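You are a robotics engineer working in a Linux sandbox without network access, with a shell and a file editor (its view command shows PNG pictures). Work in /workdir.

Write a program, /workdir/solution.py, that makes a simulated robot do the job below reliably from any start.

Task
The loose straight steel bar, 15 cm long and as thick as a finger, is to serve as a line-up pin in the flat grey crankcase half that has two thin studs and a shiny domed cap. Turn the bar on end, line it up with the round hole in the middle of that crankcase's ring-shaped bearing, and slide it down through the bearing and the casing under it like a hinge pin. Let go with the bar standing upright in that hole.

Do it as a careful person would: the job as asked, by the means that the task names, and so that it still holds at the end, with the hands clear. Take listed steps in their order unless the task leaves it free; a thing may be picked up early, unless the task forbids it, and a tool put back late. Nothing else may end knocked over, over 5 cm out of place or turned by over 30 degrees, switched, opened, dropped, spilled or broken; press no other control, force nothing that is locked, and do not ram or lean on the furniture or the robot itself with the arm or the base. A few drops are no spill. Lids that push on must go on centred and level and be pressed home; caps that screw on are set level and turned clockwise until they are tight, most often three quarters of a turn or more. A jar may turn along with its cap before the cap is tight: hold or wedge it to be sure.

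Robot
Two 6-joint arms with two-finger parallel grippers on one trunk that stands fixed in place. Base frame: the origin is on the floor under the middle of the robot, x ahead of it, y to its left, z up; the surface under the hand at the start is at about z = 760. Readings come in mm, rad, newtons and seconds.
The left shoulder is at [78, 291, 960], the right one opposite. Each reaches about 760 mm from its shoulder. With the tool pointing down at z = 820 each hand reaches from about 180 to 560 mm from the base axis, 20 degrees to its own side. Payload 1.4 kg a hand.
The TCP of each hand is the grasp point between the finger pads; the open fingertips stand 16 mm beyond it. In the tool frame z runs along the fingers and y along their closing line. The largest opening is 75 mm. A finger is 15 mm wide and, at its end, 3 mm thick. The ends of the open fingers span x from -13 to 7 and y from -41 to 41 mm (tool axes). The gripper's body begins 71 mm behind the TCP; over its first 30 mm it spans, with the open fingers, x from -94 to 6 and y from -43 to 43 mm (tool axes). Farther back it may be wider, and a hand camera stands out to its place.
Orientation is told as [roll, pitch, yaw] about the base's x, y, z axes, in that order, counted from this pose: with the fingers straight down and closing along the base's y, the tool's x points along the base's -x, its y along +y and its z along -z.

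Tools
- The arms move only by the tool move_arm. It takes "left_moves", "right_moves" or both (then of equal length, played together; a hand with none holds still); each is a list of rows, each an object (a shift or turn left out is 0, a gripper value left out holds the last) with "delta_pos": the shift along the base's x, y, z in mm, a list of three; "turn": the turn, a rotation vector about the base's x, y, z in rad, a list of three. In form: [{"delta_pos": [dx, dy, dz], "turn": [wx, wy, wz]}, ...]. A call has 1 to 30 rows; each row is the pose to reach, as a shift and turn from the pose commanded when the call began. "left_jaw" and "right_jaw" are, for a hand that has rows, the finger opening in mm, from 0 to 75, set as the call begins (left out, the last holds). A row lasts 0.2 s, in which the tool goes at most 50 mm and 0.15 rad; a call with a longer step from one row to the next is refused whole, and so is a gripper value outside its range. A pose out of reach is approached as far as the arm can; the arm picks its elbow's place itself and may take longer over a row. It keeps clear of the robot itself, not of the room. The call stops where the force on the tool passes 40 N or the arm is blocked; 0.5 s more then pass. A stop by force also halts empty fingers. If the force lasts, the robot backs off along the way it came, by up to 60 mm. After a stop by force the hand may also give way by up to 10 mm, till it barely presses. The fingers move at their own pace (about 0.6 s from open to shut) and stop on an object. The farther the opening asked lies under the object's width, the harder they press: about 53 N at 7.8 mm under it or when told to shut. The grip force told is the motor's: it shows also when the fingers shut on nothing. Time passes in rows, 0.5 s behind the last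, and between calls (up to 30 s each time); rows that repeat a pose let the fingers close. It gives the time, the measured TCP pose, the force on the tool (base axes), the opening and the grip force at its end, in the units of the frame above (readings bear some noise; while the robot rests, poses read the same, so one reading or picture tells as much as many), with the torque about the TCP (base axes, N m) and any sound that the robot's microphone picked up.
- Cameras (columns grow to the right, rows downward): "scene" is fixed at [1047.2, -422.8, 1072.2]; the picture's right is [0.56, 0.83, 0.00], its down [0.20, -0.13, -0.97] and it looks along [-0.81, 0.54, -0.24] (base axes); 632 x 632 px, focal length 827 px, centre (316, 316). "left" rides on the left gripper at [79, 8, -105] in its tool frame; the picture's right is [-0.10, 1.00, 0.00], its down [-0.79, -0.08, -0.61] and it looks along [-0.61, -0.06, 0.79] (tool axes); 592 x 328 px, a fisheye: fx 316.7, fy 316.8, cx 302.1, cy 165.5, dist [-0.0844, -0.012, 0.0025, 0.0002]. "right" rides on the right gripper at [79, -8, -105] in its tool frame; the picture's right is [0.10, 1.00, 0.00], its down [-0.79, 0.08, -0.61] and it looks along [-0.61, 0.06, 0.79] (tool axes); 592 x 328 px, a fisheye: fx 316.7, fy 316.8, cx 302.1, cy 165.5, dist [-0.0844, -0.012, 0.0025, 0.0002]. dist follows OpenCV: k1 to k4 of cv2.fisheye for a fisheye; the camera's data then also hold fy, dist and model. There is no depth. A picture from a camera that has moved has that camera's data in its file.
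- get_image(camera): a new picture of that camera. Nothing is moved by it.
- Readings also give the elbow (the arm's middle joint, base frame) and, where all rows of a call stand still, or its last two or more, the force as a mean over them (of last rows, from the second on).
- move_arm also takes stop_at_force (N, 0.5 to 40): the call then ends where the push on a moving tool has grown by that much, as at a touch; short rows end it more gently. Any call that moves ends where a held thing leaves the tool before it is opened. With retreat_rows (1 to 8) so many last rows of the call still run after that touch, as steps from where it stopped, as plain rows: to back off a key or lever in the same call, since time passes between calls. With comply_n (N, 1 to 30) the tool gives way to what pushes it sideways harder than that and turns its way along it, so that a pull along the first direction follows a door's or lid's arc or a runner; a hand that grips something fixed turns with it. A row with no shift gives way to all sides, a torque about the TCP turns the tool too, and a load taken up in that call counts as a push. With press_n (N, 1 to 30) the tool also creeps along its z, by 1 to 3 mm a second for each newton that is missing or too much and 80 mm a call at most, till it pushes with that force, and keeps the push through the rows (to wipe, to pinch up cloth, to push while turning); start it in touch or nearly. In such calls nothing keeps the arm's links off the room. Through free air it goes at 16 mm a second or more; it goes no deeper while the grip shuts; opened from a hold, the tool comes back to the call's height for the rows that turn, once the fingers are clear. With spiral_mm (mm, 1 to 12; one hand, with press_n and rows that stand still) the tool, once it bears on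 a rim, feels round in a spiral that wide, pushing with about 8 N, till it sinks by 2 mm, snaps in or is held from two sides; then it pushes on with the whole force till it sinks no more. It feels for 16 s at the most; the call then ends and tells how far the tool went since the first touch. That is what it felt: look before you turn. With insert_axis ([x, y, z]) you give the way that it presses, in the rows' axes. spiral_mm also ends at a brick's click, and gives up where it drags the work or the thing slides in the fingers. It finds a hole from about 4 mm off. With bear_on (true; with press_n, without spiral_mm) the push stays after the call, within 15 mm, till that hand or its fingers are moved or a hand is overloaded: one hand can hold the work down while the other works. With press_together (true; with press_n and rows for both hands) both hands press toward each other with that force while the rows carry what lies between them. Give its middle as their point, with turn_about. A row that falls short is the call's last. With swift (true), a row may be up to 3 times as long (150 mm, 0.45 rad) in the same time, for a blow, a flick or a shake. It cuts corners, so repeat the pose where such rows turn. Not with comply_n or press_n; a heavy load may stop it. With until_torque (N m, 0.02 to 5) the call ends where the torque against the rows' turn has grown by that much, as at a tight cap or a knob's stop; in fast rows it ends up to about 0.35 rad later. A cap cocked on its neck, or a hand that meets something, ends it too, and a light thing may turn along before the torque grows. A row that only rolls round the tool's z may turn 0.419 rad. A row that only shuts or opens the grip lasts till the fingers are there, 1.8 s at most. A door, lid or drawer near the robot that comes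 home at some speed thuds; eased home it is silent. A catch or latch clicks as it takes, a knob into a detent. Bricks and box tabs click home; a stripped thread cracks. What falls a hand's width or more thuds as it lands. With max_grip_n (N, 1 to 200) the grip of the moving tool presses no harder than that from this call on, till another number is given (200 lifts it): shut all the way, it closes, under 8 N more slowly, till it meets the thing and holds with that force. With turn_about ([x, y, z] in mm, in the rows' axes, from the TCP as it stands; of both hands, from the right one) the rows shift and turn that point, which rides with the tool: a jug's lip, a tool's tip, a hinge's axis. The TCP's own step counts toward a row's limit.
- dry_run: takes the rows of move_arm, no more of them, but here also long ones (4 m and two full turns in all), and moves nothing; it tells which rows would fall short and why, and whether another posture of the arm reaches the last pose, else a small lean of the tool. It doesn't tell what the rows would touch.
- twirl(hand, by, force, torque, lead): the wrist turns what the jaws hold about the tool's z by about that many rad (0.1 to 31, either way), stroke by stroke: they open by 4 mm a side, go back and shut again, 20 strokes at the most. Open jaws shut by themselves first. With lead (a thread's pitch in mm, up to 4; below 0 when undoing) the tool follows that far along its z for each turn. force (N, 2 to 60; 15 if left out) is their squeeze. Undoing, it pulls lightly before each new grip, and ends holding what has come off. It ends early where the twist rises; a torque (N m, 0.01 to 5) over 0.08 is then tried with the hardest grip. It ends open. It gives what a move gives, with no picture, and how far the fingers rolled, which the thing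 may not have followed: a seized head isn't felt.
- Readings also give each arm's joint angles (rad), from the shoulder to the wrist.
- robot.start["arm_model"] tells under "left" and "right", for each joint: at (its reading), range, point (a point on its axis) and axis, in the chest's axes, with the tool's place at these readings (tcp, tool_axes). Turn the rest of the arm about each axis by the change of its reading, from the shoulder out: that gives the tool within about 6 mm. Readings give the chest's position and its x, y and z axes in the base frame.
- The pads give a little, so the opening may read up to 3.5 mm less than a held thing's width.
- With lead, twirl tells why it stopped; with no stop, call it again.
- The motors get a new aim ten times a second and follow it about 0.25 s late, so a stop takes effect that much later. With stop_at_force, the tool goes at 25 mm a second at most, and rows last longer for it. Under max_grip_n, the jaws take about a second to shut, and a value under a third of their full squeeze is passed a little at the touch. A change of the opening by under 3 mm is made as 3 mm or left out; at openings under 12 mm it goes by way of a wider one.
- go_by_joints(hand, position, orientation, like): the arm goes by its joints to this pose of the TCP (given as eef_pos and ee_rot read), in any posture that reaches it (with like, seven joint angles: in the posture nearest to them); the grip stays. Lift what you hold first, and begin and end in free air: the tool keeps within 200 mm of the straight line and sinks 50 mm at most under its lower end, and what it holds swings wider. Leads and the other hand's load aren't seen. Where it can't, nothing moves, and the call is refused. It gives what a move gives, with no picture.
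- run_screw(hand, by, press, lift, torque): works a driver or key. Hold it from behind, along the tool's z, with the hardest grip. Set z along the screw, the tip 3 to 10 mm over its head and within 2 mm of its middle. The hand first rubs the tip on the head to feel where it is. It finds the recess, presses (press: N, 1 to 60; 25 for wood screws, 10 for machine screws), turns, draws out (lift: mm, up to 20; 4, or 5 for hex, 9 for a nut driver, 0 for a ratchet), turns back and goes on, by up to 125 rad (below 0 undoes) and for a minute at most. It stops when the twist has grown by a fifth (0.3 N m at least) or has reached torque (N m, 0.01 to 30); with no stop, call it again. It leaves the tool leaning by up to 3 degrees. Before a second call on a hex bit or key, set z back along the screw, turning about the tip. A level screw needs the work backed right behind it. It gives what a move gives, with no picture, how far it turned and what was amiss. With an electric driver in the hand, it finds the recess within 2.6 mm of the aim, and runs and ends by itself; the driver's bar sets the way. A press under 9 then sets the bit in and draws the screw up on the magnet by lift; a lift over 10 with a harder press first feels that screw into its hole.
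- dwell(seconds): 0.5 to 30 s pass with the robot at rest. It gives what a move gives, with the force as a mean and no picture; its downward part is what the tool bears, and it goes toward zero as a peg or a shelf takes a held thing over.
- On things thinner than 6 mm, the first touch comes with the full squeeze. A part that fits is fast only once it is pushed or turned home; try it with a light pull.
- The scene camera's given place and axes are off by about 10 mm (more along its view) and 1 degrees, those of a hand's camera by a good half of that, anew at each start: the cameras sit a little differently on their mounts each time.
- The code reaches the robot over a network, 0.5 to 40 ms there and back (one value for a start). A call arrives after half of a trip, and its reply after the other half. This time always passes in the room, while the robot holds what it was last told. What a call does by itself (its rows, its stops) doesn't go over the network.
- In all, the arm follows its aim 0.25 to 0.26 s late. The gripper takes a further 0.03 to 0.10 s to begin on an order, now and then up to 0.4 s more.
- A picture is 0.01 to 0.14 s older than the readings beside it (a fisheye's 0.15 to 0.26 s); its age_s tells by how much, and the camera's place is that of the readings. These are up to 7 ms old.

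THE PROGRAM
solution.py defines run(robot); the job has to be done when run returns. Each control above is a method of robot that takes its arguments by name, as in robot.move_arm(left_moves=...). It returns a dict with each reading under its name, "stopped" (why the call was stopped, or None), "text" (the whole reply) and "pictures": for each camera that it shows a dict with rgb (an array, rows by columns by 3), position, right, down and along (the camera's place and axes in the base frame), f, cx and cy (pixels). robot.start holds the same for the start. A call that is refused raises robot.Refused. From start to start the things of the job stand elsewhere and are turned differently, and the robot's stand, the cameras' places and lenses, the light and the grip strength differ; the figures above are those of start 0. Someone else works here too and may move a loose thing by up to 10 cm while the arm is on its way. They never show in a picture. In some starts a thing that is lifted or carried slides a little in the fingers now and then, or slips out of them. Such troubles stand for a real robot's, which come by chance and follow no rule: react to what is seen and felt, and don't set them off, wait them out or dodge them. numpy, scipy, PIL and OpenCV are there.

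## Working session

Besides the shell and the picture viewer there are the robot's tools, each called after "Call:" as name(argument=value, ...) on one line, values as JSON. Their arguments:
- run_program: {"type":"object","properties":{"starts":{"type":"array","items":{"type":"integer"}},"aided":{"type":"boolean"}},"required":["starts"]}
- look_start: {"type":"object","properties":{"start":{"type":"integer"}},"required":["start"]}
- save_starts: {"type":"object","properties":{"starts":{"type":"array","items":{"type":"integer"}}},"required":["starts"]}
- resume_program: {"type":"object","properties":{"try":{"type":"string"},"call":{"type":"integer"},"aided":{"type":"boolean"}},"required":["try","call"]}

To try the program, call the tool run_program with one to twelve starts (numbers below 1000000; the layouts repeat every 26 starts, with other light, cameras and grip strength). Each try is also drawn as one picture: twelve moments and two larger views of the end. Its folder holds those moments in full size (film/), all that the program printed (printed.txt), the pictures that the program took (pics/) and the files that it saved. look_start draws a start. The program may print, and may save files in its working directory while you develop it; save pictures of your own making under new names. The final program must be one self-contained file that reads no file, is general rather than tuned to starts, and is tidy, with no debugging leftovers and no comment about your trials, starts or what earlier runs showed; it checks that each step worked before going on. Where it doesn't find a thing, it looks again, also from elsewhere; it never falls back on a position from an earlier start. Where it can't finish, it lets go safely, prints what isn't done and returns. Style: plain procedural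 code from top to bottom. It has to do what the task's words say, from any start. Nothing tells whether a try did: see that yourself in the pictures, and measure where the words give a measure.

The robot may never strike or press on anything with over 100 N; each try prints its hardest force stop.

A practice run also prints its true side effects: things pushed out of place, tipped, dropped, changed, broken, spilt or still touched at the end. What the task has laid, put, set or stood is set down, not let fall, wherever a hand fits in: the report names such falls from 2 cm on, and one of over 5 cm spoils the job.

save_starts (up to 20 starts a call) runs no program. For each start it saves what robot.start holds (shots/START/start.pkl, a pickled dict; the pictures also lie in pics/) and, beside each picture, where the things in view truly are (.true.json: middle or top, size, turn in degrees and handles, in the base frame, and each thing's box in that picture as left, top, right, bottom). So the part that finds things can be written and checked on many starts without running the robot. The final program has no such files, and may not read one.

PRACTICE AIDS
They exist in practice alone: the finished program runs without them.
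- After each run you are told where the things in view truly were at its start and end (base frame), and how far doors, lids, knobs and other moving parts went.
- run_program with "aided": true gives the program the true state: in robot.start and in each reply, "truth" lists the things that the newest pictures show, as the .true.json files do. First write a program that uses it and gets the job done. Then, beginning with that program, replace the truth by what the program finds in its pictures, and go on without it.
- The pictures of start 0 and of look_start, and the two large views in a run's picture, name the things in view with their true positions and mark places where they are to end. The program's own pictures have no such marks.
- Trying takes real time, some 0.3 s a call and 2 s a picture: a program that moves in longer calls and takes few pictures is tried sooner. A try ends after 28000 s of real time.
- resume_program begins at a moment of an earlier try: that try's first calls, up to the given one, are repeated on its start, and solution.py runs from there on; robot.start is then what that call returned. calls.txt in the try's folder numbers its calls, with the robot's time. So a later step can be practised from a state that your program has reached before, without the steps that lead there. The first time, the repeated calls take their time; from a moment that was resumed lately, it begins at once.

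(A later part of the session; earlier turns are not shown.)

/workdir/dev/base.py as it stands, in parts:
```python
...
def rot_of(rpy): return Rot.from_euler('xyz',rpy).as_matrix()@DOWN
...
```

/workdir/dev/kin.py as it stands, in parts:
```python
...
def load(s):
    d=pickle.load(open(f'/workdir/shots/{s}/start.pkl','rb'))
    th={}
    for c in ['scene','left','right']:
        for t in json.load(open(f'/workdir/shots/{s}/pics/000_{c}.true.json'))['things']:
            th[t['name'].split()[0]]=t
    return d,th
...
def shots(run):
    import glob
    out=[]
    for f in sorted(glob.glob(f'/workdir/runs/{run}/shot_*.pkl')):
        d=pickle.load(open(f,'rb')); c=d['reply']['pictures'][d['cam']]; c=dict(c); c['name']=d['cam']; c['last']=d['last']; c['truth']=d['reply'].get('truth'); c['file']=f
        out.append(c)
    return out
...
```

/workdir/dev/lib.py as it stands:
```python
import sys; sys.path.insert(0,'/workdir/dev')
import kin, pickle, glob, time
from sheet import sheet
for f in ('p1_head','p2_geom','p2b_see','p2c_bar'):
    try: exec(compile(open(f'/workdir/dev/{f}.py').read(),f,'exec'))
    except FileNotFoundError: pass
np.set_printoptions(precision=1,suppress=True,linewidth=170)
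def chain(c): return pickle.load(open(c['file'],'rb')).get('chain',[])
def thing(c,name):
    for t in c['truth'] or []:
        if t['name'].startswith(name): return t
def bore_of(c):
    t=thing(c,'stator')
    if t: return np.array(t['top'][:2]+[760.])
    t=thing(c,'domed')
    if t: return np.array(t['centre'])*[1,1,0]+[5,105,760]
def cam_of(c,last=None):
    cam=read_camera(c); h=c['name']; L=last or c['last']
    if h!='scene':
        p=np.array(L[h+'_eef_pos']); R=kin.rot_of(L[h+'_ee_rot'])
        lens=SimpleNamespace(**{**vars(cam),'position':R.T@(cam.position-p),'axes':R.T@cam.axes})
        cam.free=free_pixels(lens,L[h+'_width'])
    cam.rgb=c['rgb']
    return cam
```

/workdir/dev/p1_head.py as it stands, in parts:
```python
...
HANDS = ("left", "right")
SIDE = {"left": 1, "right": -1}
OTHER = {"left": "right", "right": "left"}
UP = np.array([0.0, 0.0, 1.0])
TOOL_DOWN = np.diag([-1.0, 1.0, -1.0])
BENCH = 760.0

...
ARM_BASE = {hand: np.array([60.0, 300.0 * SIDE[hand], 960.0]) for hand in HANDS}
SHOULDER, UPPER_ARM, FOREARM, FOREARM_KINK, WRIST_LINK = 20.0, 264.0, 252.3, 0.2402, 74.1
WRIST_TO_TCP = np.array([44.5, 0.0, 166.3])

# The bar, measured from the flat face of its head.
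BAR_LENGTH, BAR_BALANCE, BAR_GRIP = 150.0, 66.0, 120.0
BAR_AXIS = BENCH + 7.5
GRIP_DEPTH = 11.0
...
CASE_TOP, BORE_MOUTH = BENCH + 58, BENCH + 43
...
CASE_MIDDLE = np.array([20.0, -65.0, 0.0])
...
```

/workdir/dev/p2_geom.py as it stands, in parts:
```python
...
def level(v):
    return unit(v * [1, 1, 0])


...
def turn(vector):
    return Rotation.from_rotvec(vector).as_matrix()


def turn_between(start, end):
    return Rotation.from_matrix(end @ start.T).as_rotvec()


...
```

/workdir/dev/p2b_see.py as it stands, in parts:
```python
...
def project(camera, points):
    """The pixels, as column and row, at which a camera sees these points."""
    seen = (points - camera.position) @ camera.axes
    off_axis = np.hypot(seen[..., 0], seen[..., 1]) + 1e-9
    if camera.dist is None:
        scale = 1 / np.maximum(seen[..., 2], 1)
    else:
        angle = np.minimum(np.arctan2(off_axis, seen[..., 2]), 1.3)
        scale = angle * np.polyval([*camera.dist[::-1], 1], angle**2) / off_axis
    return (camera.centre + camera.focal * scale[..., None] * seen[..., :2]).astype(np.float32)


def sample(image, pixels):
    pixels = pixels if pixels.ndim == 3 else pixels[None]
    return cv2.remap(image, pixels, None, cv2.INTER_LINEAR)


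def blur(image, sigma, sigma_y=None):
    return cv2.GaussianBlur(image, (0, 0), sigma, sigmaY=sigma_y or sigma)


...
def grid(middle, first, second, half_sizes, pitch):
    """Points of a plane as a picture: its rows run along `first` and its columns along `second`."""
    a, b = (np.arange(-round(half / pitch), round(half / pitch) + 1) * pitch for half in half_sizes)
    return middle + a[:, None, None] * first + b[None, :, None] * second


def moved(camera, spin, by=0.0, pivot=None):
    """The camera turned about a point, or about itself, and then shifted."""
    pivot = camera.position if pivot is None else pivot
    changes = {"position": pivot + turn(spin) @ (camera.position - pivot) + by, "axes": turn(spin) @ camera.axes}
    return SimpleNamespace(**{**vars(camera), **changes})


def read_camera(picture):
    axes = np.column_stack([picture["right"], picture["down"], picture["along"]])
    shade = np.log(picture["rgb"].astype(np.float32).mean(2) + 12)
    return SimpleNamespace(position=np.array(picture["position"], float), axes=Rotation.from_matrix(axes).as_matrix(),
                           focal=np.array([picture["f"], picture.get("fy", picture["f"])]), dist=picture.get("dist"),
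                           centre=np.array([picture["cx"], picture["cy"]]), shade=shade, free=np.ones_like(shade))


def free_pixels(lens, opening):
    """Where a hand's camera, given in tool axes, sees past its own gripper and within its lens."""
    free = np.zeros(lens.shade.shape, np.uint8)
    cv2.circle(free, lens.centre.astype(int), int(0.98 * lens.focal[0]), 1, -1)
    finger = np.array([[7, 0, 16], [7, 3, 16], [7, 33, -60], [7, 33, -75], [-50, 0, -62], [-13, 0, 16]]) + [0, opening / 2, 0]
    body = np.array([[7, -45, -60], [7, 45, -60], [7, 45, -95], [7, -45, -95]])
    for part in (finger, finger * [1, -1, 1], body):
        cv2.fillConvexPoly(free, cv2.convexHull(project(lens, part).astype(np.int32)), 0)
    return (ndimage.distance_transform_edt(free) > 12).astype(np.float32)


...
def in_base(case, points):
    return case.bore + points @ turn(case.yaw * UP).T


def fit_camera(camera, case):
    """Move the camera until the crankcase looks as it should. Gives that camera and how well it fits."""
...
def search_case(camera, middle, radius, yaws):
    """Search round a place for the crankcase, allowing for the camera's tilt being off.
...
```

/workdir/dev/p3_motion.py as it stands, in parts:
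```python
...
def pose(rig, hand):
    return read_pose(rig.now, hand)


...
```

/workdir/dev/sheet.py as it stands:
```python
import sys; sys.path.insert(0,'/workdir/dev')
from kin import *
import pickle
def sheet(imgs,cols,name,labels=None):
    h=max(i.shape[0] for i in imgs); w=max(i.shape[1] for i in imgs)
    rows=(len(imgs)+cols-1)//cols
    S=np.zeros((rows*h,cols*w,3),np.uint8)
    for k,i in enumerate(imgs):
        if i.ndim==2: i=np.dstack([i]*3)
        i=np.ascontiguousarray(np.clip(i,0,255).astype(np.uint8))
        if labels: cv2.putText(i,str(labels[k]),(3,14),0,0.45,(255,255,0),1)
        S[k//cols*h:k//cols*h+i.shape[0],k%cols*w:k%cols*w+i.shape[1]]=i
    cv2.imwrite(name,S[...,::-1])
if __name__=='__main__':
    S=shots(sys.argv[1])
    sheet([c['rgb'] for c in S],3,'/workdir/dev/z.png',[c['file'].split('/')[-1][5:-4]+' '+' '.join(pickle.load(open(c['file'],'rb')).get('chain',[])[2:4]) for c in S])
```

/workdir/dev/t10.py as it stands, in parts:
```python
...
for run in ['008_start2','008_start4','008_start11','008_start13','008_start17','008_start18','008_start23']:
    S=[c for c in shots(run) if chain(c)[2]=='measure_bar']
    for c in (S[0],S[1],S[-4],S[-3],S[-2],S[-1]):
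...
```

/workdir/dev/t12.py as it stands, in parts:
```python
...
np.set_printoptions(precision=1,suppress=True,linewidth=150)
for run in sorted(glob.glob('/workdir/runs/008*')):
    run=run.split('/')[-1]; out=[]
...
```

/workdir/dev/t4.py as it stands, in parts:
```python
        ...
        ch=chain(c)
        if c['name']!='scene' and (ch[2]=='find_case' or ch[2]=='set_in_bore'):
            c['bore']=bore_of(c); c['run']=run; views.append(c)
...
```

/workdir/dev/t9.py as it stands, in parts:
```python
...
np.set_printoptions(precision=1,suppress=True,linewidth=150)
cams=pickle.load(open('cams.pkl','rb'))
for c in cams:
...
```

View /workdir/dev/z.png

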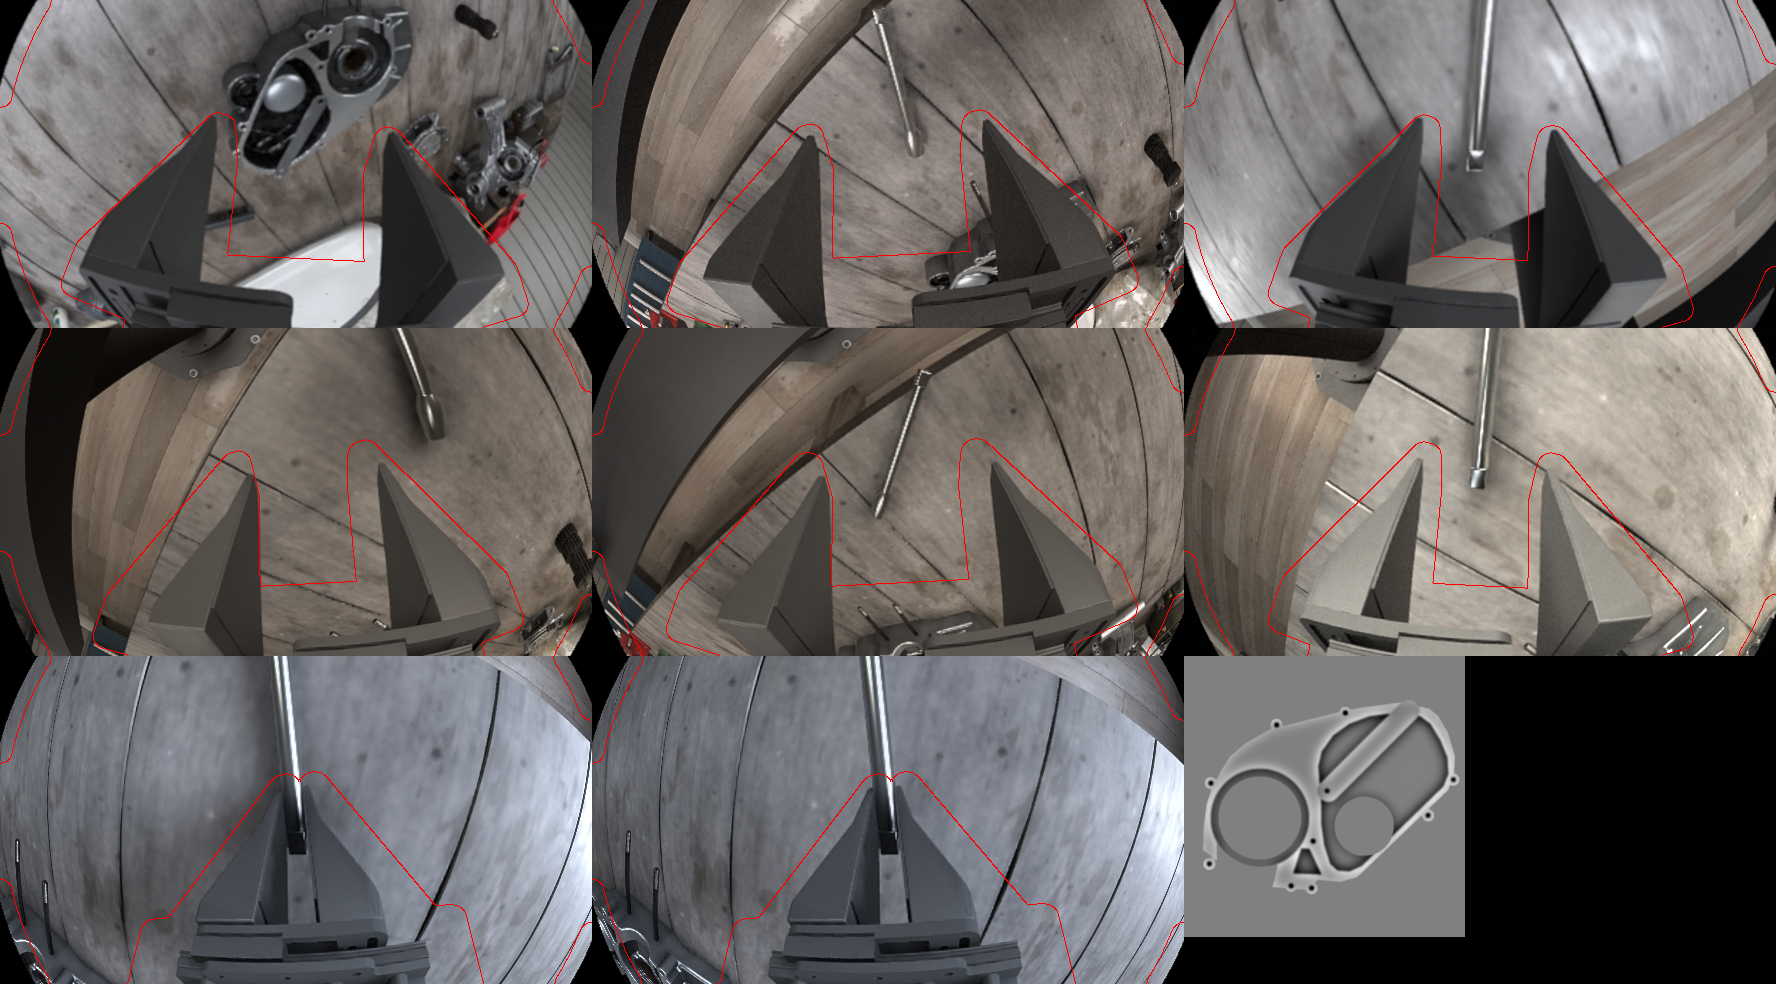

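```bash
cd /workdir/dev; sed -i 's/distance_transform_edt(free) > 12/distance_transform_edt(free) > 15/' p2b_see.py; cat > t14.py <<'E'
from lib import *
cams={c['file']:c for c in pickle.load(open('cams.pkl','rb'))}
rng=np.random.default_rng(0)
for run in sorted(glob.glob('/workdir/runs/008*')):
    run=run.split('/')[-1]
    for c in kin.shots(run):
        ch=chain(c)
        if c['name']=='scene' or ch[2] not in('find_case','set_in_bore'): continue
        cam=cam_of(c); b=bore_of(c); t=time.time()
        if ch[2]=='find_case': fit,q,case=search_case(cam,np.array([650,-100,760.]),220,np.radians(np.arange(0,360,6)))
        else: fit,q,case=search_case(cam,b+CASE_MIDDLE+np.r_[rng.normal(0,12,2),0],80,np.radians(np.arange(-12,13,4)+rng.normal(0,3)))
        Rz=turn(-case.yaw*UP); pos=Rz@(fit.position-case.bore); ax=Rz@fit.axes
        s=f"{run[9:]:>3} {c['name'][0]} {ch[2][:4]} q{q:.2f} {time.time()-t:.1f}s yaw{np.degrees(case.yaw):.0f} dp{pos-(cam.position-b)} dR{np.degrees(turn_between(cam.axes,ax))}"
        if c['file'] in cams:
            r=cams[c['file']]; A=np.array([r[k] for k in('right','down','along')]).T
            d=SimpleNamespace(**{**vars(cam),'position':pos,'axes':ax})
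            s+=f" vsBA dp{pos-r['position']} dR{np.degrees(turn_between(A,ax))} px{project(d,np.array([[0,0,58.],[0,0,150]]))-kin.project(r,[[0,0,58.],[0,0,150]])}".replace('\n','')
        print(s)
E
python3 t14.py
```

```text
  0 r find q0.74 0.5s yaw0 dp[ 2.3 -6.6 -4.4] dR[ 2.7 -0.7  0.4] vsBA dp[-4.3 -1.6 -5.6] dR[ 0.5 -1.  -0.1] px[[-0.6 -0.7] [ 0.1 -0. ]]
  0 l set_ q0.78 0.3s yaw2 dp[-1.2 -9.   1.5] dR[ 1.  -5.1 -1.3] vsBA dp[-0.7  0.9 -0.7] dR[-0.  -0.4 -0.2] px[[-0.1 -0.6] [ 0.1 -0.7]]
  0 l set_ q0.65 0.3s yaw1 dp[ -5.3 -11.3  11.1] dR[ 1.4 -5.6 -0.9] vsBA dp[-5.5  2.3  2. ] dR[-0.  -0.7  0.6] px[[-0.3 -0.2] [ 0.  -1.9]]
  1 r find q0.79 0.5s yaw0 dp[-4.4  5.1 -4.9] dR[ 0.2 -1.  -0.7] vsBA dp[-1.7  0.4 -3. ] dR[ 0.1 -0.5 -0.2] px[[-0.1 -0.5] [ 0.3  0. ]]
  1 r set_ q0.76 0.8s yaw2 dp[-6.2  5.  -4.8] dR[ 0.2 -1.  -1.3] vsBA dp[-1.2  1.4 -2.7] dR[ 0.1 -0.6 -0.4] px[[ 0.5 -0.7] [ 0.4 -0.1]]
  1 r set_ q0.83 0.4s yaw4 dp[-13.5   2.2  -6.6] dR[ 0.1 -1.2 -1.5] vsBA dp[-2.8 -0.  -4.3] dR[ 0.6 -0.8 -0.4] px[[ 1.1 -0.2] [-0.1  0.3]]
 10 r find q0.85 0.7s yaw0 dp[-2.2 -0.8 -3. ] dR[-1.5 -2.2  0.6] vsBA dp[-1.9 -0.  -4.2] dR[ 0.1 -0.7 -0.1] px[[ 0.  -0.6] [ 0.5  0.2]]
 10 r set_ q0.75 0.6s yaw0 dp[-1.7  2.7  2.8] dR[-1.3 -1.5  0.3] vsBA dp[-1.1  1.5 -2.4] dR[ 0.  -0.5 -0.4] px[[ 0.4 -0.7] [ 0.3 -0.2]]
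 10 r set_ q0.83 0.3s yaw-1 dp[-7.7  7.8  1.5] dR[-0.9 -0.6  0.5] vsBA dp[-3.   0.2 -4. ] dR[ 0.5 -0.8 -0.4] px[[ 1.  -0.3] [-0.3  0.3]]
 11 r find q0.73 0.6s yaw0 dp[ 4.4  2.6 -0.9] dR[ 0.9  2.8 -2.6] vsBA dp[-2.5  1.5 -4.8] dR[-0.  -0.8 -0.3] px[[-0.1 -0.5] [ 0.3  0.2]]
 11 l set_ q0.64 0.3s yaw-0 dp[1.4 0.5 5.7] dR[2.8 3.9 2.5]
 11 l set_ q0.50 0.3s yaw1 dp[-0.6  8.1 -4. ] dR[2.3 3.9 1.4]
 13 r find q0.78 0.5s yaw0 dp[-6.4  2.7 -5.1] dR[-0.4 -3.2 -0.5] vsBA dp[-1.6  0.6 -3.4] dR[ 0.1 -0.6 -0.2] px[[-0.1 -0.5] [ 0.2  0.1]]
 13 l set_ q0.70 0.5s yaw2 dp[-6.5  8.7  2.8] dR[ 2.2 -3.8 -3.1] vsBA dp[-4.1 -5.5 14. ] dR[ 3.6 -0.8 -0.7] px[[ 0.5 -4. ] [ 7.5 -4.8]]
 13 l set_ q0.64 0.3s yaw5 dp[ 7.5 -5.  19.1] dR[ 2.2 -3.4 -4.1] vsBA dp[4.4 0.4 1.4] dR[ 0.1  0.3 -0.7] px[[-0.8 -0.1] [-1.5  0. ]]
 17 r find q0.77 0.6s yaw0 dp[-2.  -7.2  0.7] dR[ 0.8  3.5 -1.1] vsBA dp[-2.1  0.6 -3.9] dR[ 0.2 -0.6 -0.2] px[[-0.1 -0.5] [ 0.2 -0. ]]
 17 r set_ q0.76 0.3s yaw-0 dp[ 1.8 -8.5  2.8] dR[-1.   3.2 -1.7] vsBA dp[-1.2  0.8 -1.4] dR[ 0.1 -0.4 -0.3] px[[ 0.6 -0.2] [ 0.3 -0.2]]
 17 r set_ q0.82 0.2s yaw1 dp[-3.3 -3.9 -8. ] dR[-0.3  3.5 -1.8] vsBA dp[-1.   0.2 -3.7] dR[ 0.6 -0.5 -0.2] px[[1.  0.1] [0.  0.5]]
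 18 r find q0.72 0.5s yaw0 dp[-8.8 -1.4 -0.7] dR[-2.   3.2  0.1]
 18 l set_ q0.67 0.3s yaw-2 dp[ 7.   8.8 -0.4] dR[ 0.6  4.2 -1.1]
 18 l set_ q0.54 0.3s yaw1 dp[  0.3  -2.5 -12.5] dR[ 1.4  4.9 -1.3]
  2 r find q0.83 0.5s yaw0 dp[-8.9  1.2  3.5] dR[ 0.2 -2.3  1.3] vsBA dp[-2.1  2.9 -2.5] dR[-0.3 -0.6 -0.5] px[[-0.  -0.6] [-0.1  0.3]]
  2 r set_ q0.75 0.3s yaw1 dp[-9.8  2.1  1.3] dR[ 0.  -1.8  0.9] vsBA dp[-2.1  1.2 -3.7] dR[ 0.2 -0.8 -0.4] px[[ 0.4 -0.8] [ 0.3 -0.2]]
  2 r set_ q0.81 0.3s yaw-2 dp[-11.4  -1.   -0.3] dR[ 0.1 -2.5  1. ] vsBA dp[-3.3  1.1 -2.7] dR[ 0.2 -0.8 -0.4] px[[ 0.8 -0.5] [-0.4  0.1]]
 22 r find q0.82 0.5s yaw0 dp[  2.1 -10.3 -14.5] dR[ 0.4 -2.1  1.3] vsBA dp[-4.6  1.6 -4.2] dR[ 0.  -1.  -0.5] px[[-0.2 -0.7] [ 0.2  0.6]]
 23 r find q0.74 0.7s yaw0 dp[-12.  -10.9 -12.8] dR[ 1.  -2.5  1.7] vsBA dp[-2.7  0.1 -4.3] dR[ 0.3 -0.7 -0.2] px[[-0.3 -0.5] [ 0.  -0.2]]
 23 r set_ q0.78 0.5s yaw1 dp[ 7.3 -9.8  1.2] dR[ 0.5 -0.4  1.7] vsBA dp[-1.8  0.7 -2.2] dR[ 0.1 -0.6 -0.3] px[[ 0.6 -0.3] [ 0.2 -0.2]]
 23 r set_ q0.82 0.4s yaw-2 dp[4.8 4.4 1.5] dR[ 0.4 -2.3  1.4] vsBA dp[-3.3  0.9 -2.6] dR[ 0.3 -0.9 -0.4] px[[ 1.   0.3] [-0.4 -0. ]]
  4 r find q0.78 0.9s yaw354 dp[-11.3  -6.5 -10. ] dR[-4.1 -2.3  4.8] vsBA dp[-3.3  2.3 -1.6] dR[-0.2 -0.7 -0.3] px[[-0.2 -0.6] [-0.5  0.2]]
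  4 r set_ q0.72 0.4s yaw-3 dp[ 0.6 -8.   1.2] dR[-4.7 -1.6  4.2] vsBA dp[-2.3  0.7 -2.8] dR[ 0.2 -0.7 -0.4] px[[ 0.4 -1. ] [ 0.1 -0.5]]
  4 r set_ q0.82 0.3s yaw-2 dp[6.7 8.4 6.9] dR[-4.1 -2.2  4.6] vsBA dp[-2.  -0.9 -3.1] dR[ 0.6 -0.6 -0.2] px[[ 0.8 -0.6] [-0.1 -0. ]]
  6 r find q0.75 0.7s yaw6 dp[ 3.6  5.6 -8.5] dR[ 0.2 -2.3 -2.6] vsBA dp[-1.8 -0.7 -3.7] dR[ 0.3 -0.6 -0.1] px[[-0.2 -0.5] [ 0.2 -0.3]]
  6 r set_ q0.79 0.3s yaw1 dp[-3.9 11.3 -6.9] dR[ 2.  -2.8 -2.5] vsBA dp[-1.2 -0.6 -3.6] dR[ 0.4 -0.7 -0.1] px[[ 0.5 -0.2] [ 0.1  0.4]]
  6 r set_ q0.82 0.3s yaw7 dp[-15.7  12.   -5.7] dR[ 1.3 -1.9 -3. ] vsBA dp[-1.9  0.2 -3.6] dR[ 0.5 -0.6 -0.3] px[[ 0.9  0.1] [-0.2  0.4]]
```

```bash
cd /workdir/dev; cat > t15.py <<'E'
from lib import *
def change(camera,ref,plane):
    now=sample(camera.shade,project(camera,plane)); out=[]
    for z in (BENCH,CASE_TOP):
        ray=plane-camera.position
        far=camera.position+ray*((z-camera.position[2])/np.minimum(ray[...,2:],-1))
        old=sample(ref.shade,project(ref,far))
        d=blur(now-old,0.7); d-=ndimage.median_filter(d[::4,::4],11).repeat(4,0).repeat(4,1)[:d.shape[0],:d.shape[1]]
        g=np.hypot(*np.gradient(blur(old,0.8)))
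        out.append(np.abs(d)/(0.04+0.7*ndimage.maximum_filter(g,3)))
    return now,np.min(out,0)
data=[]
for run in sorted(glob.glob('/workdir/runs/008*')):
    run=run.split('/')[-1]; refs=[]
    for c in kin.shots(run):
        ch=chain(c)
        if c['name']=='scene' or ch[2] not in('measure_bar','set_in_bore'): continue
        cam=cam_of(c); b=bore_of(c); case=SimpleNamespace(bore=b,yaw=0.)
        if ch[2]=='set_in_bore':
            fit,q,cs=search_case(cam,b+CASE_MIDDLE,80,np.radians(np.arange(-12,13,4)))
            fit=moved(fit,-cs.yaw*UP,b-cs.bore,cs.bore); refs.append((cam,fit))
        else:
            raw,ref=min(refs,key=lambda r:np.linalg.norm(r[0].position-cam.position))
            dR=turn_between(raw.axes,ref.axes)
            g=moved(cam,dR,ref.position-raw.position)
            f,q=fit_camera(g,case)
            t=thing(c,'ext')
            data.append((run[9:]+c['file'][-13:-4],b,g,f,q,ref,t,c['last']))
            P=np.array([b+[0,0,58],b+[0,0,150]])
            print(run[9:],c['file'][-12:-4],'moved',cam.position-raw.position,f'q{q:.2f}','refit px',(project(f,P)-project(g,P)).ravel())
pickle.dump(data,open('meas.pkl','wb'))
ims=[];lab=[]
for name,b,g,f,q,ref,t,L in data:
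    if name.split('t')[0].split('_')[0] not in('4','11','13','17','18','23'): continue
    side=np.cross(UP,level(g.position-b))
    plane=grid(b+110*UP,-UP,side,(95,45),1.0)
    now,ch=change(g,ref,plane)
    ims.append(np.hstack([np.exp(now)*1.3,np.clip(ch*60,0,255)])); lab.append(name)
sheet(ims,10,'z.png',lab)
E
python3 t15.py | awk 'NR%3==0'
```

```text
0 _12_left moved [ 0.9  1.7 -8.2] q0.77 refit px [1.3 0.7 1.8 1.1]
0 _15_left moved [ 1.7  1.8 -8.6] q0.66 refit px [0.9 0.4 1.2 0.6]
1 10_right moved [0. 0. 0.] q0.81 refit px [-0.2 -0.  -0.1  0.1]
1 13_right moved [-0.4 -1.   1.2] q0.82 refit px [-0.   0.2  0.   0.4]
1 16_right moved [-4.2 -6.4 -5. ] q0.74 refit px [0.7 1.5 0.6 1.6]
1 19_right moved [-3.2 -4.3 -5.4] q0.73 refit px [-0.6  1.3 -0.8  1.4]
1 22_right moved [0.  0.5 1.1] q0.84 refit px [-0.1 -0.   0.   0. ]
10 11_right moved [ 0.5 -2.2 -6.1] q0.73 refit px [-0.6  0.8 -0.6  1.2]
10 14_right moved [-0.3 -0.4 -0.2] q0.81 refit px [ 0.1 -0.   0.2  0.1]
10 17_right moved [-0.3 -0.4  0.6] q0.82 refit px [ 0.  -0.   0.1 -0.1]
10 20_right moved [ -6.4 -10.   -4.1] q0.75 refit px [0.4 1.4 0.3 1.5]
10 23_right moved [ 4.   0.1 -6. ] q0.75 refit px [-0.7  0.5 -0.8  0.9]
11 _12_left moved [ 2.1 -1.7 -9. ] q0.61 refit px [-1.3  2.4 -1.2  2.5]
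11 _15_left moved [  1.5  -1.9 -10.6] q0.60 refit px [-2.1  1.4 -1.7  1.3]
13 _10_left moved [0. 0. 0.] q0.60 refit px [-0.2  0.1 -0.8 -0.6]
13 _13_left moved [-1.2  2.5 -0.8] q0.59 refit px [-0.2  0.4  0.1  0.5]
13 _16_left moved [-0.7  0.3 -9.5] q0.70 refit px [0.3 0.9 0.2 1. ]
17 11_right moved [ 45.6 -44.3   8.1] q0.78 refit px [-2.   0.9 -2.4  1.9]
17 14_right moved [-0.6  0.6 -0.8] q0.80 refit px [ 0.1  0.  -0.2  0.1]
18 _11_left moved [-0.8 -2.3 -9.7] q0.62 refit px [2.1 5.2 2.7 6.2]
18 _14_left moved [-0.9  0.3 -0.2] q0.54 refit px [-0.5  0.4 -0.5  0.6]
2 17_right moved [ 5.9  1.  -3.1] q0.74 refit px [-0.9  0.2 -0.9  0.1]
2 20_right moved [-0.2  0.8 -1.1] q0.79 refit px [-0.2  0.1 -0.2  0.3]
2 23_right moved [-1.6  0.2 -1.3] q0.81 refit px [ 0.  -0.1  0.  -0.1]
23 18_right moved [ 42.7 -42.    8.5] q0.79 refit px [ 1.8 -2.5  0.6 -2. ]
23 21_right moved [ 19.3 -21.1   4.1] q0.79 refit px [ 0.8 -1.2  0.1 -0.4]
4 13_right moved [0. 0. 0.] q0.80 refit px [ 0.   0.1  0.2 -0.1]
4 16_right moved [0.2 0.9 1.6] q0.80 refit px [-0.1  0.  -0.1 -0.2]
4 19_right moved [ 2.7  1.6 -6.4] q0.72 refit px [-0.9  0.1 -1.   0. ]
6 14_right moved [ 46.6 -45.2   6.2] q0.80 refit px [-2.6  1.7 -3.3  2.4]
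6 17_right moved [ 0.3  3.9 -2. ] q0.79 refit px [ 0.3 -0.4  0.3 -1. ]
6 20_right moved [ 0.3  7.9 -5.3] q0.80 refit px [ 0.1 -0.4  0.  -0.9]
```

View /workdir/dev/z.png

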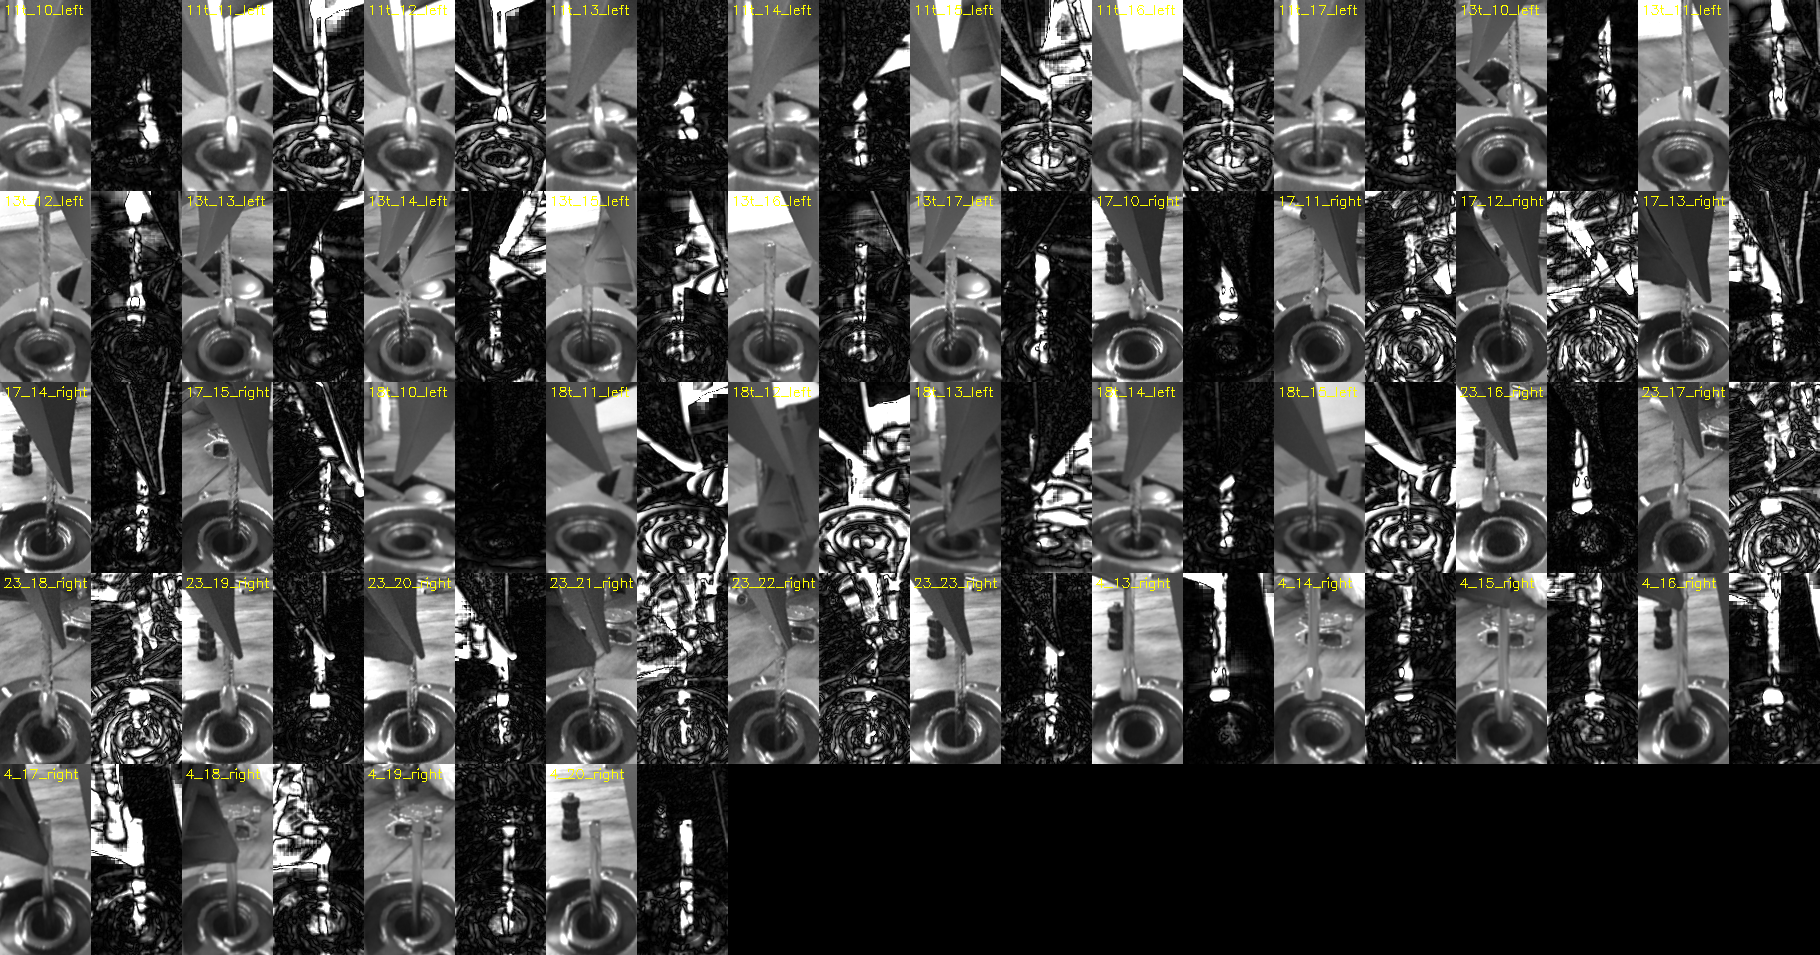

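```bash
cd /workdir; grep -h -o "\['[^]]*\(short\|sound\|heard\).*" runs/008*/printed.txt | cut -c1-420 | sed 's/[0-9.]\+/N/g' | sort | uniq -c | sort -rn | head -8; python3 - <<'E'
import pickle
d=pickle.load(open('/workdir/runs/008_start1/shot_11_right.pkl','rb'))
print(d['last'].keys()); print(d['last']['text'][:900])
E
```

```text
      7 ['left hand out of reach, approached as far as the arm can: row N (row N: the arm would meet the other arm; short by N mm and N rad)']
      5 ['right hand out of reach, approached as far as the arm can: row N (row N: the arm would meet the other arm; short by N mm and N rad)']
dict_keys(['stopped', 'text', 't', 'left_eef_pos', 'left_ee_rot', 'left_ft_force', 'left_mean force', 'left_wrist_torque', 'left_width', 'left_gripper_force', 'left_joint angles', 'left_elbow', 'right_eef_pos', 'right_ee_rot', 'right_ft_force', 'right_mean force', 'right_wrist_torque', 'right_width', 'right_gripper_force', 'right_joint angles', 'right_elbow', "right joints allow a turn about the tool's z of", 'chest position', 'chest axes', 'truth'])
t: 80.1
left_eef_pos: [647.6, -41.4, 967.2]
left_ee_rot: [-0.007, -1.197, -0.51]
left_ft_force: [-6.3, 5.2, -1.8]
left_mean force: [-6.38, 5.42, -2.08]
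left_wrist_torque: [-0.1, 0.2, -0.09]
left_width: 10.2
left_gripper_force: 60.0
left_joint angles: [0.529, 0.871, 0.0, 1.075, -0.002, 1.583, 0.007]
left_elbow: [252.0, 187.9, 1129.9]
right_eef_pos: [523.3, -113.7, 937.7]
right_ee_rot: [0.047, -0.414, 0.293]
right_ft_force: [-1.4, -0.4, -1.7]
right_mean force: [0.95, -0.37, -0.73]
right_wrist_torque: [0.12, -0.26, 0.18]
right_width: 75.0
right_gripper_force: 0.0
right_joint angles: [0.37, 0.703, 0.0, 1.054, 0.969, 1.553, 0.07]
right_elbow: [238.1, -231.0, 1160.9]
right joints allow a turn about the tool's z of: [1.92, -2.094]
chest position: [-0.2, -0.0, 960.0]
chest axes: [[1.0, 0.0, 0.0], [0.0, 1.0, 0.0], [0.0, 0.0, 1.0]]
```

```bash
cd /workdir/dev; python3 - <<'E'
s=open('p1_head.py').read()
s=s.replace('''WRIST_TO_TCP = np.array([44.5, 0.0, 166.3])
''','''WRIST_TO_TCP = np.array([44.5, 0.0, 166.3])
# A hand as balls in tool axes: fingers, gripper body, wrist and camera, each with its radius.
HAND_BALLS = np.array([[-3, 0, 5, 15], [-20, 0, -40, 40], [-44, 0, -95, 65], [-44, 0, -166, 55], [79, 0, -105, 28]])
''')
open('p1_head.py','w').write(s)
E
cat > p2_geom.py <<'E'


# ---------------------------------------------------------------- geometry

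def unit(v):
    return v / np.linalg.norm(v, axis=-1, keepdims=True)


def dot(a, b):
    return np.sum(a * b, -1)


def level(v):
    return unit(v * [1, 1, 0])


def heading(angle):
    return np.stack([np.cos(angle), np.sin(angle), np.zeros_like(angle)], -1)


def bearing(v):
    return np.arctan2(v[..., 1], v[..., 0])


def turn(vector):
    return Rotation.from_rotvec(vector).as_matrix()


def turn_between(start, end):
    return Rotation.from_matrix(end @ start.T).as_rotvec()


def lean(axis):
    return np.arccos(np.clip(unit(axis)[2], -1, 1))


def wrist_state(hand, p, R):
    """The arm's heading, the wrist's pitch, yaw and roll, and the wrist's place in the arm's plane."""
    centre = p - R @ WRIST_TO_TCP - ARM_BASE[hand]
    swing = bearing(centre)
    ahead, across = heading(swing), heading(swing + np.pi / 2)
    pitch = np.arctan2(dot(R[..., 2], ahead), R[..., 2, 2]) % (2 * np.pi)
    yaw = np.arcsin(np.clip(dot(R[..., 2], across), -1, 1))
    roll = np.arctan2(dot(R[..., 0], across), dot(R[..., 1], across))
    out = dot(centre, ahead) - SHOULDER - WRIST_LINK * np.sin(pitch)
    return np.stack([swing, pitch, yaw, roll], -1), out, centre[..., 2] - WRIST_LINK * np.cos(pitch)


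def wrist_rotation(angles):
    swing, pitch, yaw, roll = angles
    return turn(swing * UP) @ Rotation.from_euler("YXZ", [pitch, -yaw, roll]).as_matrix()


def slack(hand, p, R):
    """How far poses are from the arm's limits, in rad or tenths of a metre; below 0 they are out of reach."""
    angles, out, up = wrist_state(hand, p, R)
    span = np.hypot(out, up)
    bend = np.arccos(np.clip((span**2 - UPPER_ARM**2 - FOREARM**2) / (2 * UPPER_ARM * FOREARM), -1, 1))
    upper = np.arctan2(out, up) - np.arctan2(FOREARM * np.sin(bend), UPPER_ARM + FOREARM * np.cos(bend))
    flex = angles[..., 1] - upper - bend - FOREARM_KINK
    return np.min([(508 - span) / 100, (span - 170) / 100, 1.5 - abs(flex), 1.4 - abs(angles[..., 2]),
                   2.0 - abs(angles[..., 3])], 0)


def reachable(hand, p, R):
    """The pose with the fingers tipped outward as little as it takes to reach it."""
    tipped = turn(np.outer(np.arange(0, 0.6, 0.02), np.cross(level(p - ARM_BASE[hand]), UP))) @ R
    return p, tipped[np.argmax(slack(hand, p, tipped) >= 0)]


def riding(p, R, points):
    """Where points that are given in tool axes lie at these poses."""
    return p[..., None, :] + points @ np.swapaxes(R, -1, -2)


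def hand_gap(first, second):
    """The free space between one hand at each of some poses and the other hand at one pose."""
    balls, others = riding(*first, HAND_BALLS[:, :3]), riding(*second, HAND_BALLS[:, :3])
    gaps = np.linalg.norm(balls[..., None, :] - others, axis=-1) - HAND_BALLS[:, 3, None] - HAND_BALLS[:, 3]
    return gaps.min((-1, -2))


def grip_pose(point, to_head, back, slant):
    """The pose that holds the bar at a point, coming from `back` and slanted toward the bar's head."""
    z = unit(to_head * np.sin(slant) - back * np.cos(slant))
    x = unit(to_head - z * (to_head @ z))
    return point - GRIP_DEPTH * z, np.column_stack([x, np.cross(z, x), z])
E
cat > p2d_view.py <<'E'


# ---------------------------------------------------------------- choosing where to look from

def view_poses(rig, hand, target, azimuths, elevations, distances, points):
    """All reachable poses that put the camera at such places round a target, with the fingers shut.

    Each comes with its azimuth and with the margin in pixels by which all the points are in view.
    """
    lens = rig.lens[hand]
    azimuth, elevation, distance = np.array(list(product(azimuths, np.radians(elevations), distances))).T
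    sight = -heading(azimuth) * np.cos(elevation)[:, None] - np.outer(np.sin(elevation), UP)
    right = heading(azimuth + np.pi / 2)
    aims = Rotation.from_euler("ZXY", list(product(range(0, 360, 12), range(-21, 15, 7), range(-32, 33, 8))), degrees=True)
    R = np.stack([right, np.cross(sight, right), sight], -1)[:, None] @ (aims.as_matrix() @ lens.axes.T)
    p = (target - sight * distance[:, None])[:, None] - R @ lens.position
    good = (slack(hand, p, R) > 0.04) & (p[..., 2] > SAFE_HEIGHT)
    p, R, azimuth = p[good], R[good], azimuth[np.nonzero(good)[0]]
    room = ndimage.distance_transform_edt(np.pad(free_pixels(lens, 0), 1))[1:-1, 1:-1]
    pixels = project(lens, (points - p[:, None]) @ R)
    return p, R, azimuth, ndimage.map_coordinates(room, pixels.T[::-1], order=0).min(0)


def plan_look(rig, hand, target, radius, elevations, distance):
    """A pose, not far from the present one, from which the hand's camera sees all round a target; or None."""
    points = target + radius * heading(np.radians(np.arange(0, 360, 45)))
    azimuths = bearing(ARM_BASE[hand] - target) + np.radians([-40, -20, 0, 20, 40])
    p, R, _, margin = view_poses(rig, hand, target, azimuths, elevations, [distance], points)
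    if not margin.any():
        return None
    effort = np.linalg.norm(wrist_state(hand, p, R)[0] - wrist_state(hand, *rig.aim[hand])[0], axis=-1)
    best = np.argmax(np.minimum(margin, 40) - 8 * effort - 100 * (margin == 0))
    return p[best], R[best]


def plan_watch(rig, hand, case, busy):
    """Two poses that show the bore from different sides and keep clear of the other hand's poses; or None."""
    bar = case.bore + np.outer([40, 100, 160], UP)
    top = in_base(case, np.array([[50, 0, 58], [0, 50, 58], [-60, 0, 58], [-50, -70, 58], [70, -70, 58], [30, -130, 58]]))
    azimuths = bearing(ARM_BASE[hand] - case.bore) - SIDE[hand] * np.radians(np.arange(-5, 81, 5))
    p, R, azimuth, margin = view_poses(rig, hand, case.bore + 75 * UP, azimuths, (33, 41), (280, 330), np.vstack([bar, top]))
    gap = np.min([hand_gap((p, R), each) for each in busy], 0)
    merit = np.minimum(margin, 42) + 0.5 * np.minimum(gap - 70, 0)
    fit = np.nonzero((margin > 12) & (gap > 35))[0]
    fit = [k for side in azimuths for k in sorted(fit[azimuth[fit] == side], key=lambda k: -merit[k])[:40]]
    if not fit:
        return None
    angles, apart = wrist_state(hand, p[fit], R[fit])[0], np.degrees(abs(azimuth[fit, None] - azimuth[fit]))
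    effort = np.linalg.norm(angles[:, None] - angles, axis=-1)
    pairs = np.minimum(merit[fit, None], merit[fit]) + 0.8 * np.minimum(apart, 55) - 5 * effort - 1000 * (apart < 34)
    first, second = np.unravel_index(pairs.argmax(), pairs.shape)
    if DEBUG: print('watch',hand,np.degrees(azimuth[[fit[first],fit[second]]]),margin[[fit[first],fit[second]]],gap[[fit[first],fit[second]]],effort[first,second].round(2),np.degrees(angles[[first,second]]).round().tolist())
    return [(p[fit[k]], R[fit[k]]) for k in (first, second)] if pairs.max() > -500 else None
E
sed -i "s/for f in ('p1_head','p2_geom','p2b_see','p2c_bar'):/DEBUG=True\nfor f in ('p1_head','p2_geom','p2b_see','p2c_bar','p2d_view'):/" lib.py
sed -i 's/^BENCH = 760.0/BENCH = 760.0\nSAFE_HEIGHT = BENCH + 140/' p1_head.py
cat >> lib.py <<'E'
def fake_rig(s=0):
    d,th=kin.load(s); rig=SimpleNamespace(aim={},lens={})
    for h in HANDS:
        p=np.array(d[h+'_eef_pos']); R=kin.rot_of(d[h+'_ee_rot']); rig.aim[h]=(p,R); cam=read_camera(d['pictures'][h])
        rig.lens[h]=SimpleNamespace(**{**vars(cam),'position':R.T@(cam.position-p),'axes':R.T@cam.axes})
    return rig
E
cat > t16.py <<'E'
from lib import *
rig=fake_rig()
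def pin_pose(hand, case, slant, height):
    point = case.bore + (BAR_GRIP + height) * UP
    return grip_pose(point, -UP, level(ARM_BASE[hand] - case.bore), slant)
for x,y in product((607,657,707,730),(-7,-57,-107)):
    case=SimpleNamespace(bore=np.array([x,y,760.]),yaw=0.)
    for hand in HANDS:
        sl=[[round(float(slack(hand,*pin_pose(hand,case,np.radians(s),h))),2) for h in (0,80,100)] for s in (20,14,8)]
        back=level(ARM_BASE[hand]-case.bore)
        busy=[pin_pose(hand,case,np.radians(20),h) for h in (0,50,100)]; busy+=[(busy[2][0]+k*back,busy[2][1]) for k in (100,200)]
        print(x,y,hand,sl,end=' '); t=time.time()
        r=plan_watch(rig,OTHER[hand],case,busy)
        if r is None: print(None)
print(time.time()-t)
E
python3 t16.py
```

```text
607 -7 left [[1.0, 1.01, 0.94], [0.79, 1.04, 1.1], [0.59, 0.83, 0.89]] watch right [-151.8  -96.8] [43.  43.9] [72.1 90.7] 1.27 [[48.0, 157.0, -52.0, -100.0], [14.0, 176.0, 8.0, -110.0]]
607 -7 right [[0.98, 1.08, 1.01], [0.77, 1.02, 1.09], [0.57, 0.81, 0.88]] watch left [130.7  75.7] [42.  48.5] [75.2 69.9] 0.91 [[-35.0, 157.0, 4.0, 80.0], [-13.0, 128.0, -33.0, 85.0]]
607 -57 left [[0.93, 0.76, 0.7], [0.86, 0.95, 0.89], [0.66, 0.89, 0.95]] watch right [-161. -101.] [55. 42.] [74.5 90.1] 1.41 [[46.0, 155.0, -60.0, -106.0], [9.0, 176.0, 8.0, -111.0]]
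607 -57 right [[0.92, 1.19, 1.21], [0.71, 0.98, 1.05], [0.51, 0.77, 0.84]] watch left [121.9  66.9] [45.6 49. ] [68.5 79.7] 0.83 [[-30.0, 93.0, -17.0, 108.0], [-15.0, 126.0, -45.0, 95.0]]
607 -107 left [[0.65, 0.49, 0.43], [0.79, 0.67, 0.62], [0.76, 0.82, 0.77]] watch right [-165.6 -105.6] [52. 40.] [72.1 88.7] 1.43 [[43.0, 157.0, -60.0, -104.0], [4.0, 176.0, 8.0, -112.0]]
607 -107 right [[0.88, 1.15, 1.23], [0.67, 0.94, 1.01], [0.46, 0.73, 0.8]] watch left [123.3  68.3] [49.2 49. ] [76.4 73.4] 1.04 [[-42.0, 147.0, 10.0, 86.0], [-20.0, 122.0, -40.0, 90.0]]
657 -7 left [[0.75, 0.59, 0.53], [0.89, 0.77, 0.72], [0.72, 0.92, 0.88]] watch right [-158.9 -103.9] [40.  40.6] [65.2 64.5] 1.22 [[46.0, 158.0, -64.0, -87.0], [18.0, 170.0, -4.0, -107.0]]
657 -7 right [[0.81, 0.65, 0.59], [0.9, 0.83, 0.78], [0.7, 0.92, 0.94]] watch left [132.8  77.8] [51.2 49. ] [82.3 70.3] 1.09 [[-33.0, 142.0, 14.0, 97.0], [-10.0, 122.0, -40.0, 90.0]]
657 -57 left [[0.51, 0.36, 0.3], [0.65, 0.54, 0.49], [0.75, 0.68, 0.64]] watch right [-162.9 -107.9] [54. 40.] [64.7 88.1] 1.25 [[42.0, 151.0, -59.0, -111.0], [10.0, 166.0, 4.0, -110.0]]
657 -57 right [[1.02, 0.85, 0.78], [0.84, 1.03, 0.97], [0.64, 0.87, 0.93]] watch left [129.1  74.1] [50.2 51.6] [81.4 79.1] 1.23 [[-36.0, 142.0, 14.0, 97.0], [-13.0, 117.0, -48.0, 96.0]]
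657 -107 left [[0.24, 0.1, 0.04], [0.38, 0.27, 0.23], [0.48, 0.41, 0.38]] watch right [-162.1 -107.1] [42. 39.] [73.9 83.3] 1.43 [[37.0, 148.0, -61.0, -99.0], [4.0, 176.0, 8.0, -110.0]]
657 -107 right [[1.0, 1.01, 0.94], [0.79, 1.04, 1.1], [0.59, 0.83, 0.89]] watch left [130.7  75.7] [53.4 51.6] [81.6 71.8] 1.28 [[-42.0, 138.0, 22.0, 103.0], [-18.0, 114.0, -42.0, 92.0]]
707 -7 left [[0.3, 0.16, 0.1], [0.44, 0.33, 0.29], [0.55, 0.48, 0.44]] watch right [-160.6 -105.6] [41.  40.5] [53.5 83.4] 1.31 [[43.0, 155.0, -63.0, -92.0], [14.0, 166.0, 4.0, -108.0]]
707 -7 right [[0.36, 0.22, 0.16], [0.5, 0.39, 0.34], [0.61, 0.54, 0.5]] watch left [139.6  84.6] [52.6 43.8] [75.4 91.5] 1.33 [[-33.0, 139.0, 22.0, 103.0], [-7.0, 115.0, -41.0, 79.0]]
707 -57 left [[0.08, -0.06, -0.11], [0.22, 0.11, 0.07], [0.32, 0.25, 0.22]] watch right [-159.4 -109.4] [40. 39.] [67.7 83. ] 1.26 [[37.0, 144.0, -59.0, -104.0], [10.0, 166.0, 4.0, -109.0]]
707 -57 right [[0.55, 0.4, 0.34], [0.69, 0.58, 0.53], [0.79, 0.72, 0.68]] watch left [141.1  86.1] [56.6 43.8] [78.7 84.8] 1.41 [[-39.0, 135.0, 30.0, 110.0], [-13.0, 113.0, -35.0, 75.0]]
707 -107 left [[-0.18, -0.31, -0.36], [-0.04, -0.14, -0.18], [0.06, 0.0, -0.03]] watch right [-163.4 -108.4] [43.  46.2] [66.2 96.4] 2.44 [[33.0, 144.0, -59.0, -103.0], [-7.0, 88.0, 62.0, -108.0]]
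707 -107 right [[0.71, 0.55, 0.49], [0.85, 0.73, 0.68], [0.73, 0.88, 0.84]] watch left [137.8  82.8] [56.9 58. ] [77.1 71.6] 1.45 [[-42.0, 134.0, 30.0, 110.0], [-17.0, 107.0, -43.0, 94.0]]
730 -7 left [[0.1, -0.04, -0.1], [0.24, 0.13, 0.09], [0.34, 0.27, 0.24]] watch right [-156.4 -101.4] [38.  39.1] [65.  93.9] 2.16 [[38.0, 142.0, -58.0, -106.0], [5.0, 94.0, 51.0, -103.0]]
730 -7 right [[0.15, 0.01, -0.04], [0.29, 0.19, 0.14], [0.39, 0.33, 0.29]] watch left [145.4  90.4] [55.4 43.8] [75.8 83.2] 1.41 [[-35.0, 135.0, 30.0, 110.0], [-8.0, 113.0, -35.0, 75.0]]
730 -57 left [[-0.12, -0.26, -0.31], [0.01, -0.09, -0.13], [0.12, 0.05, 0.02]] watch right [-160.1 -110.1] [41. 38.] [64.4 80.8] 1.25 [[35.0, 143.0, -59.0, -105.0], [10.0, 166.0, 4.0, -108.0]]
730 -57 right [[0.34, 0.19, 0.14], [0.48, 0.37, 0.32], [0.58, 0.51, 0.47]] watch left [141.9  86.9] [56.6 58. ] [75.2 70.6] 1.46 [[-38.0, 135.0, 30.0, 110.0], [-13.0, 107.0, -43.0, 94.0]]
730 -107 left [[-0.37, -0.5, -0.55], [-0.23, -0.33, -0.37], [-0.13, -0.19, -0.23]] watch right [-163.9 -108.9] [44.  39.1] [63.  92.8] 2.22 [[32.0, 143.0, -59.0, -104.0], [-4.0, 94.0, 52.0, -103.0]]
730 -107 right [[0.49, 0.34, 0.28], [0.63, 0.52, 0.47], [0.74, 0.66, 0.62]] watch left [138.7  83.7] [56.9 43.9] [73.6 72.6] 1.54 [[-40.0, 134.0, 29.0, 111.0], [-16.0, 96.0, -45.0, 98.0]]
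0.10876727104187012
```

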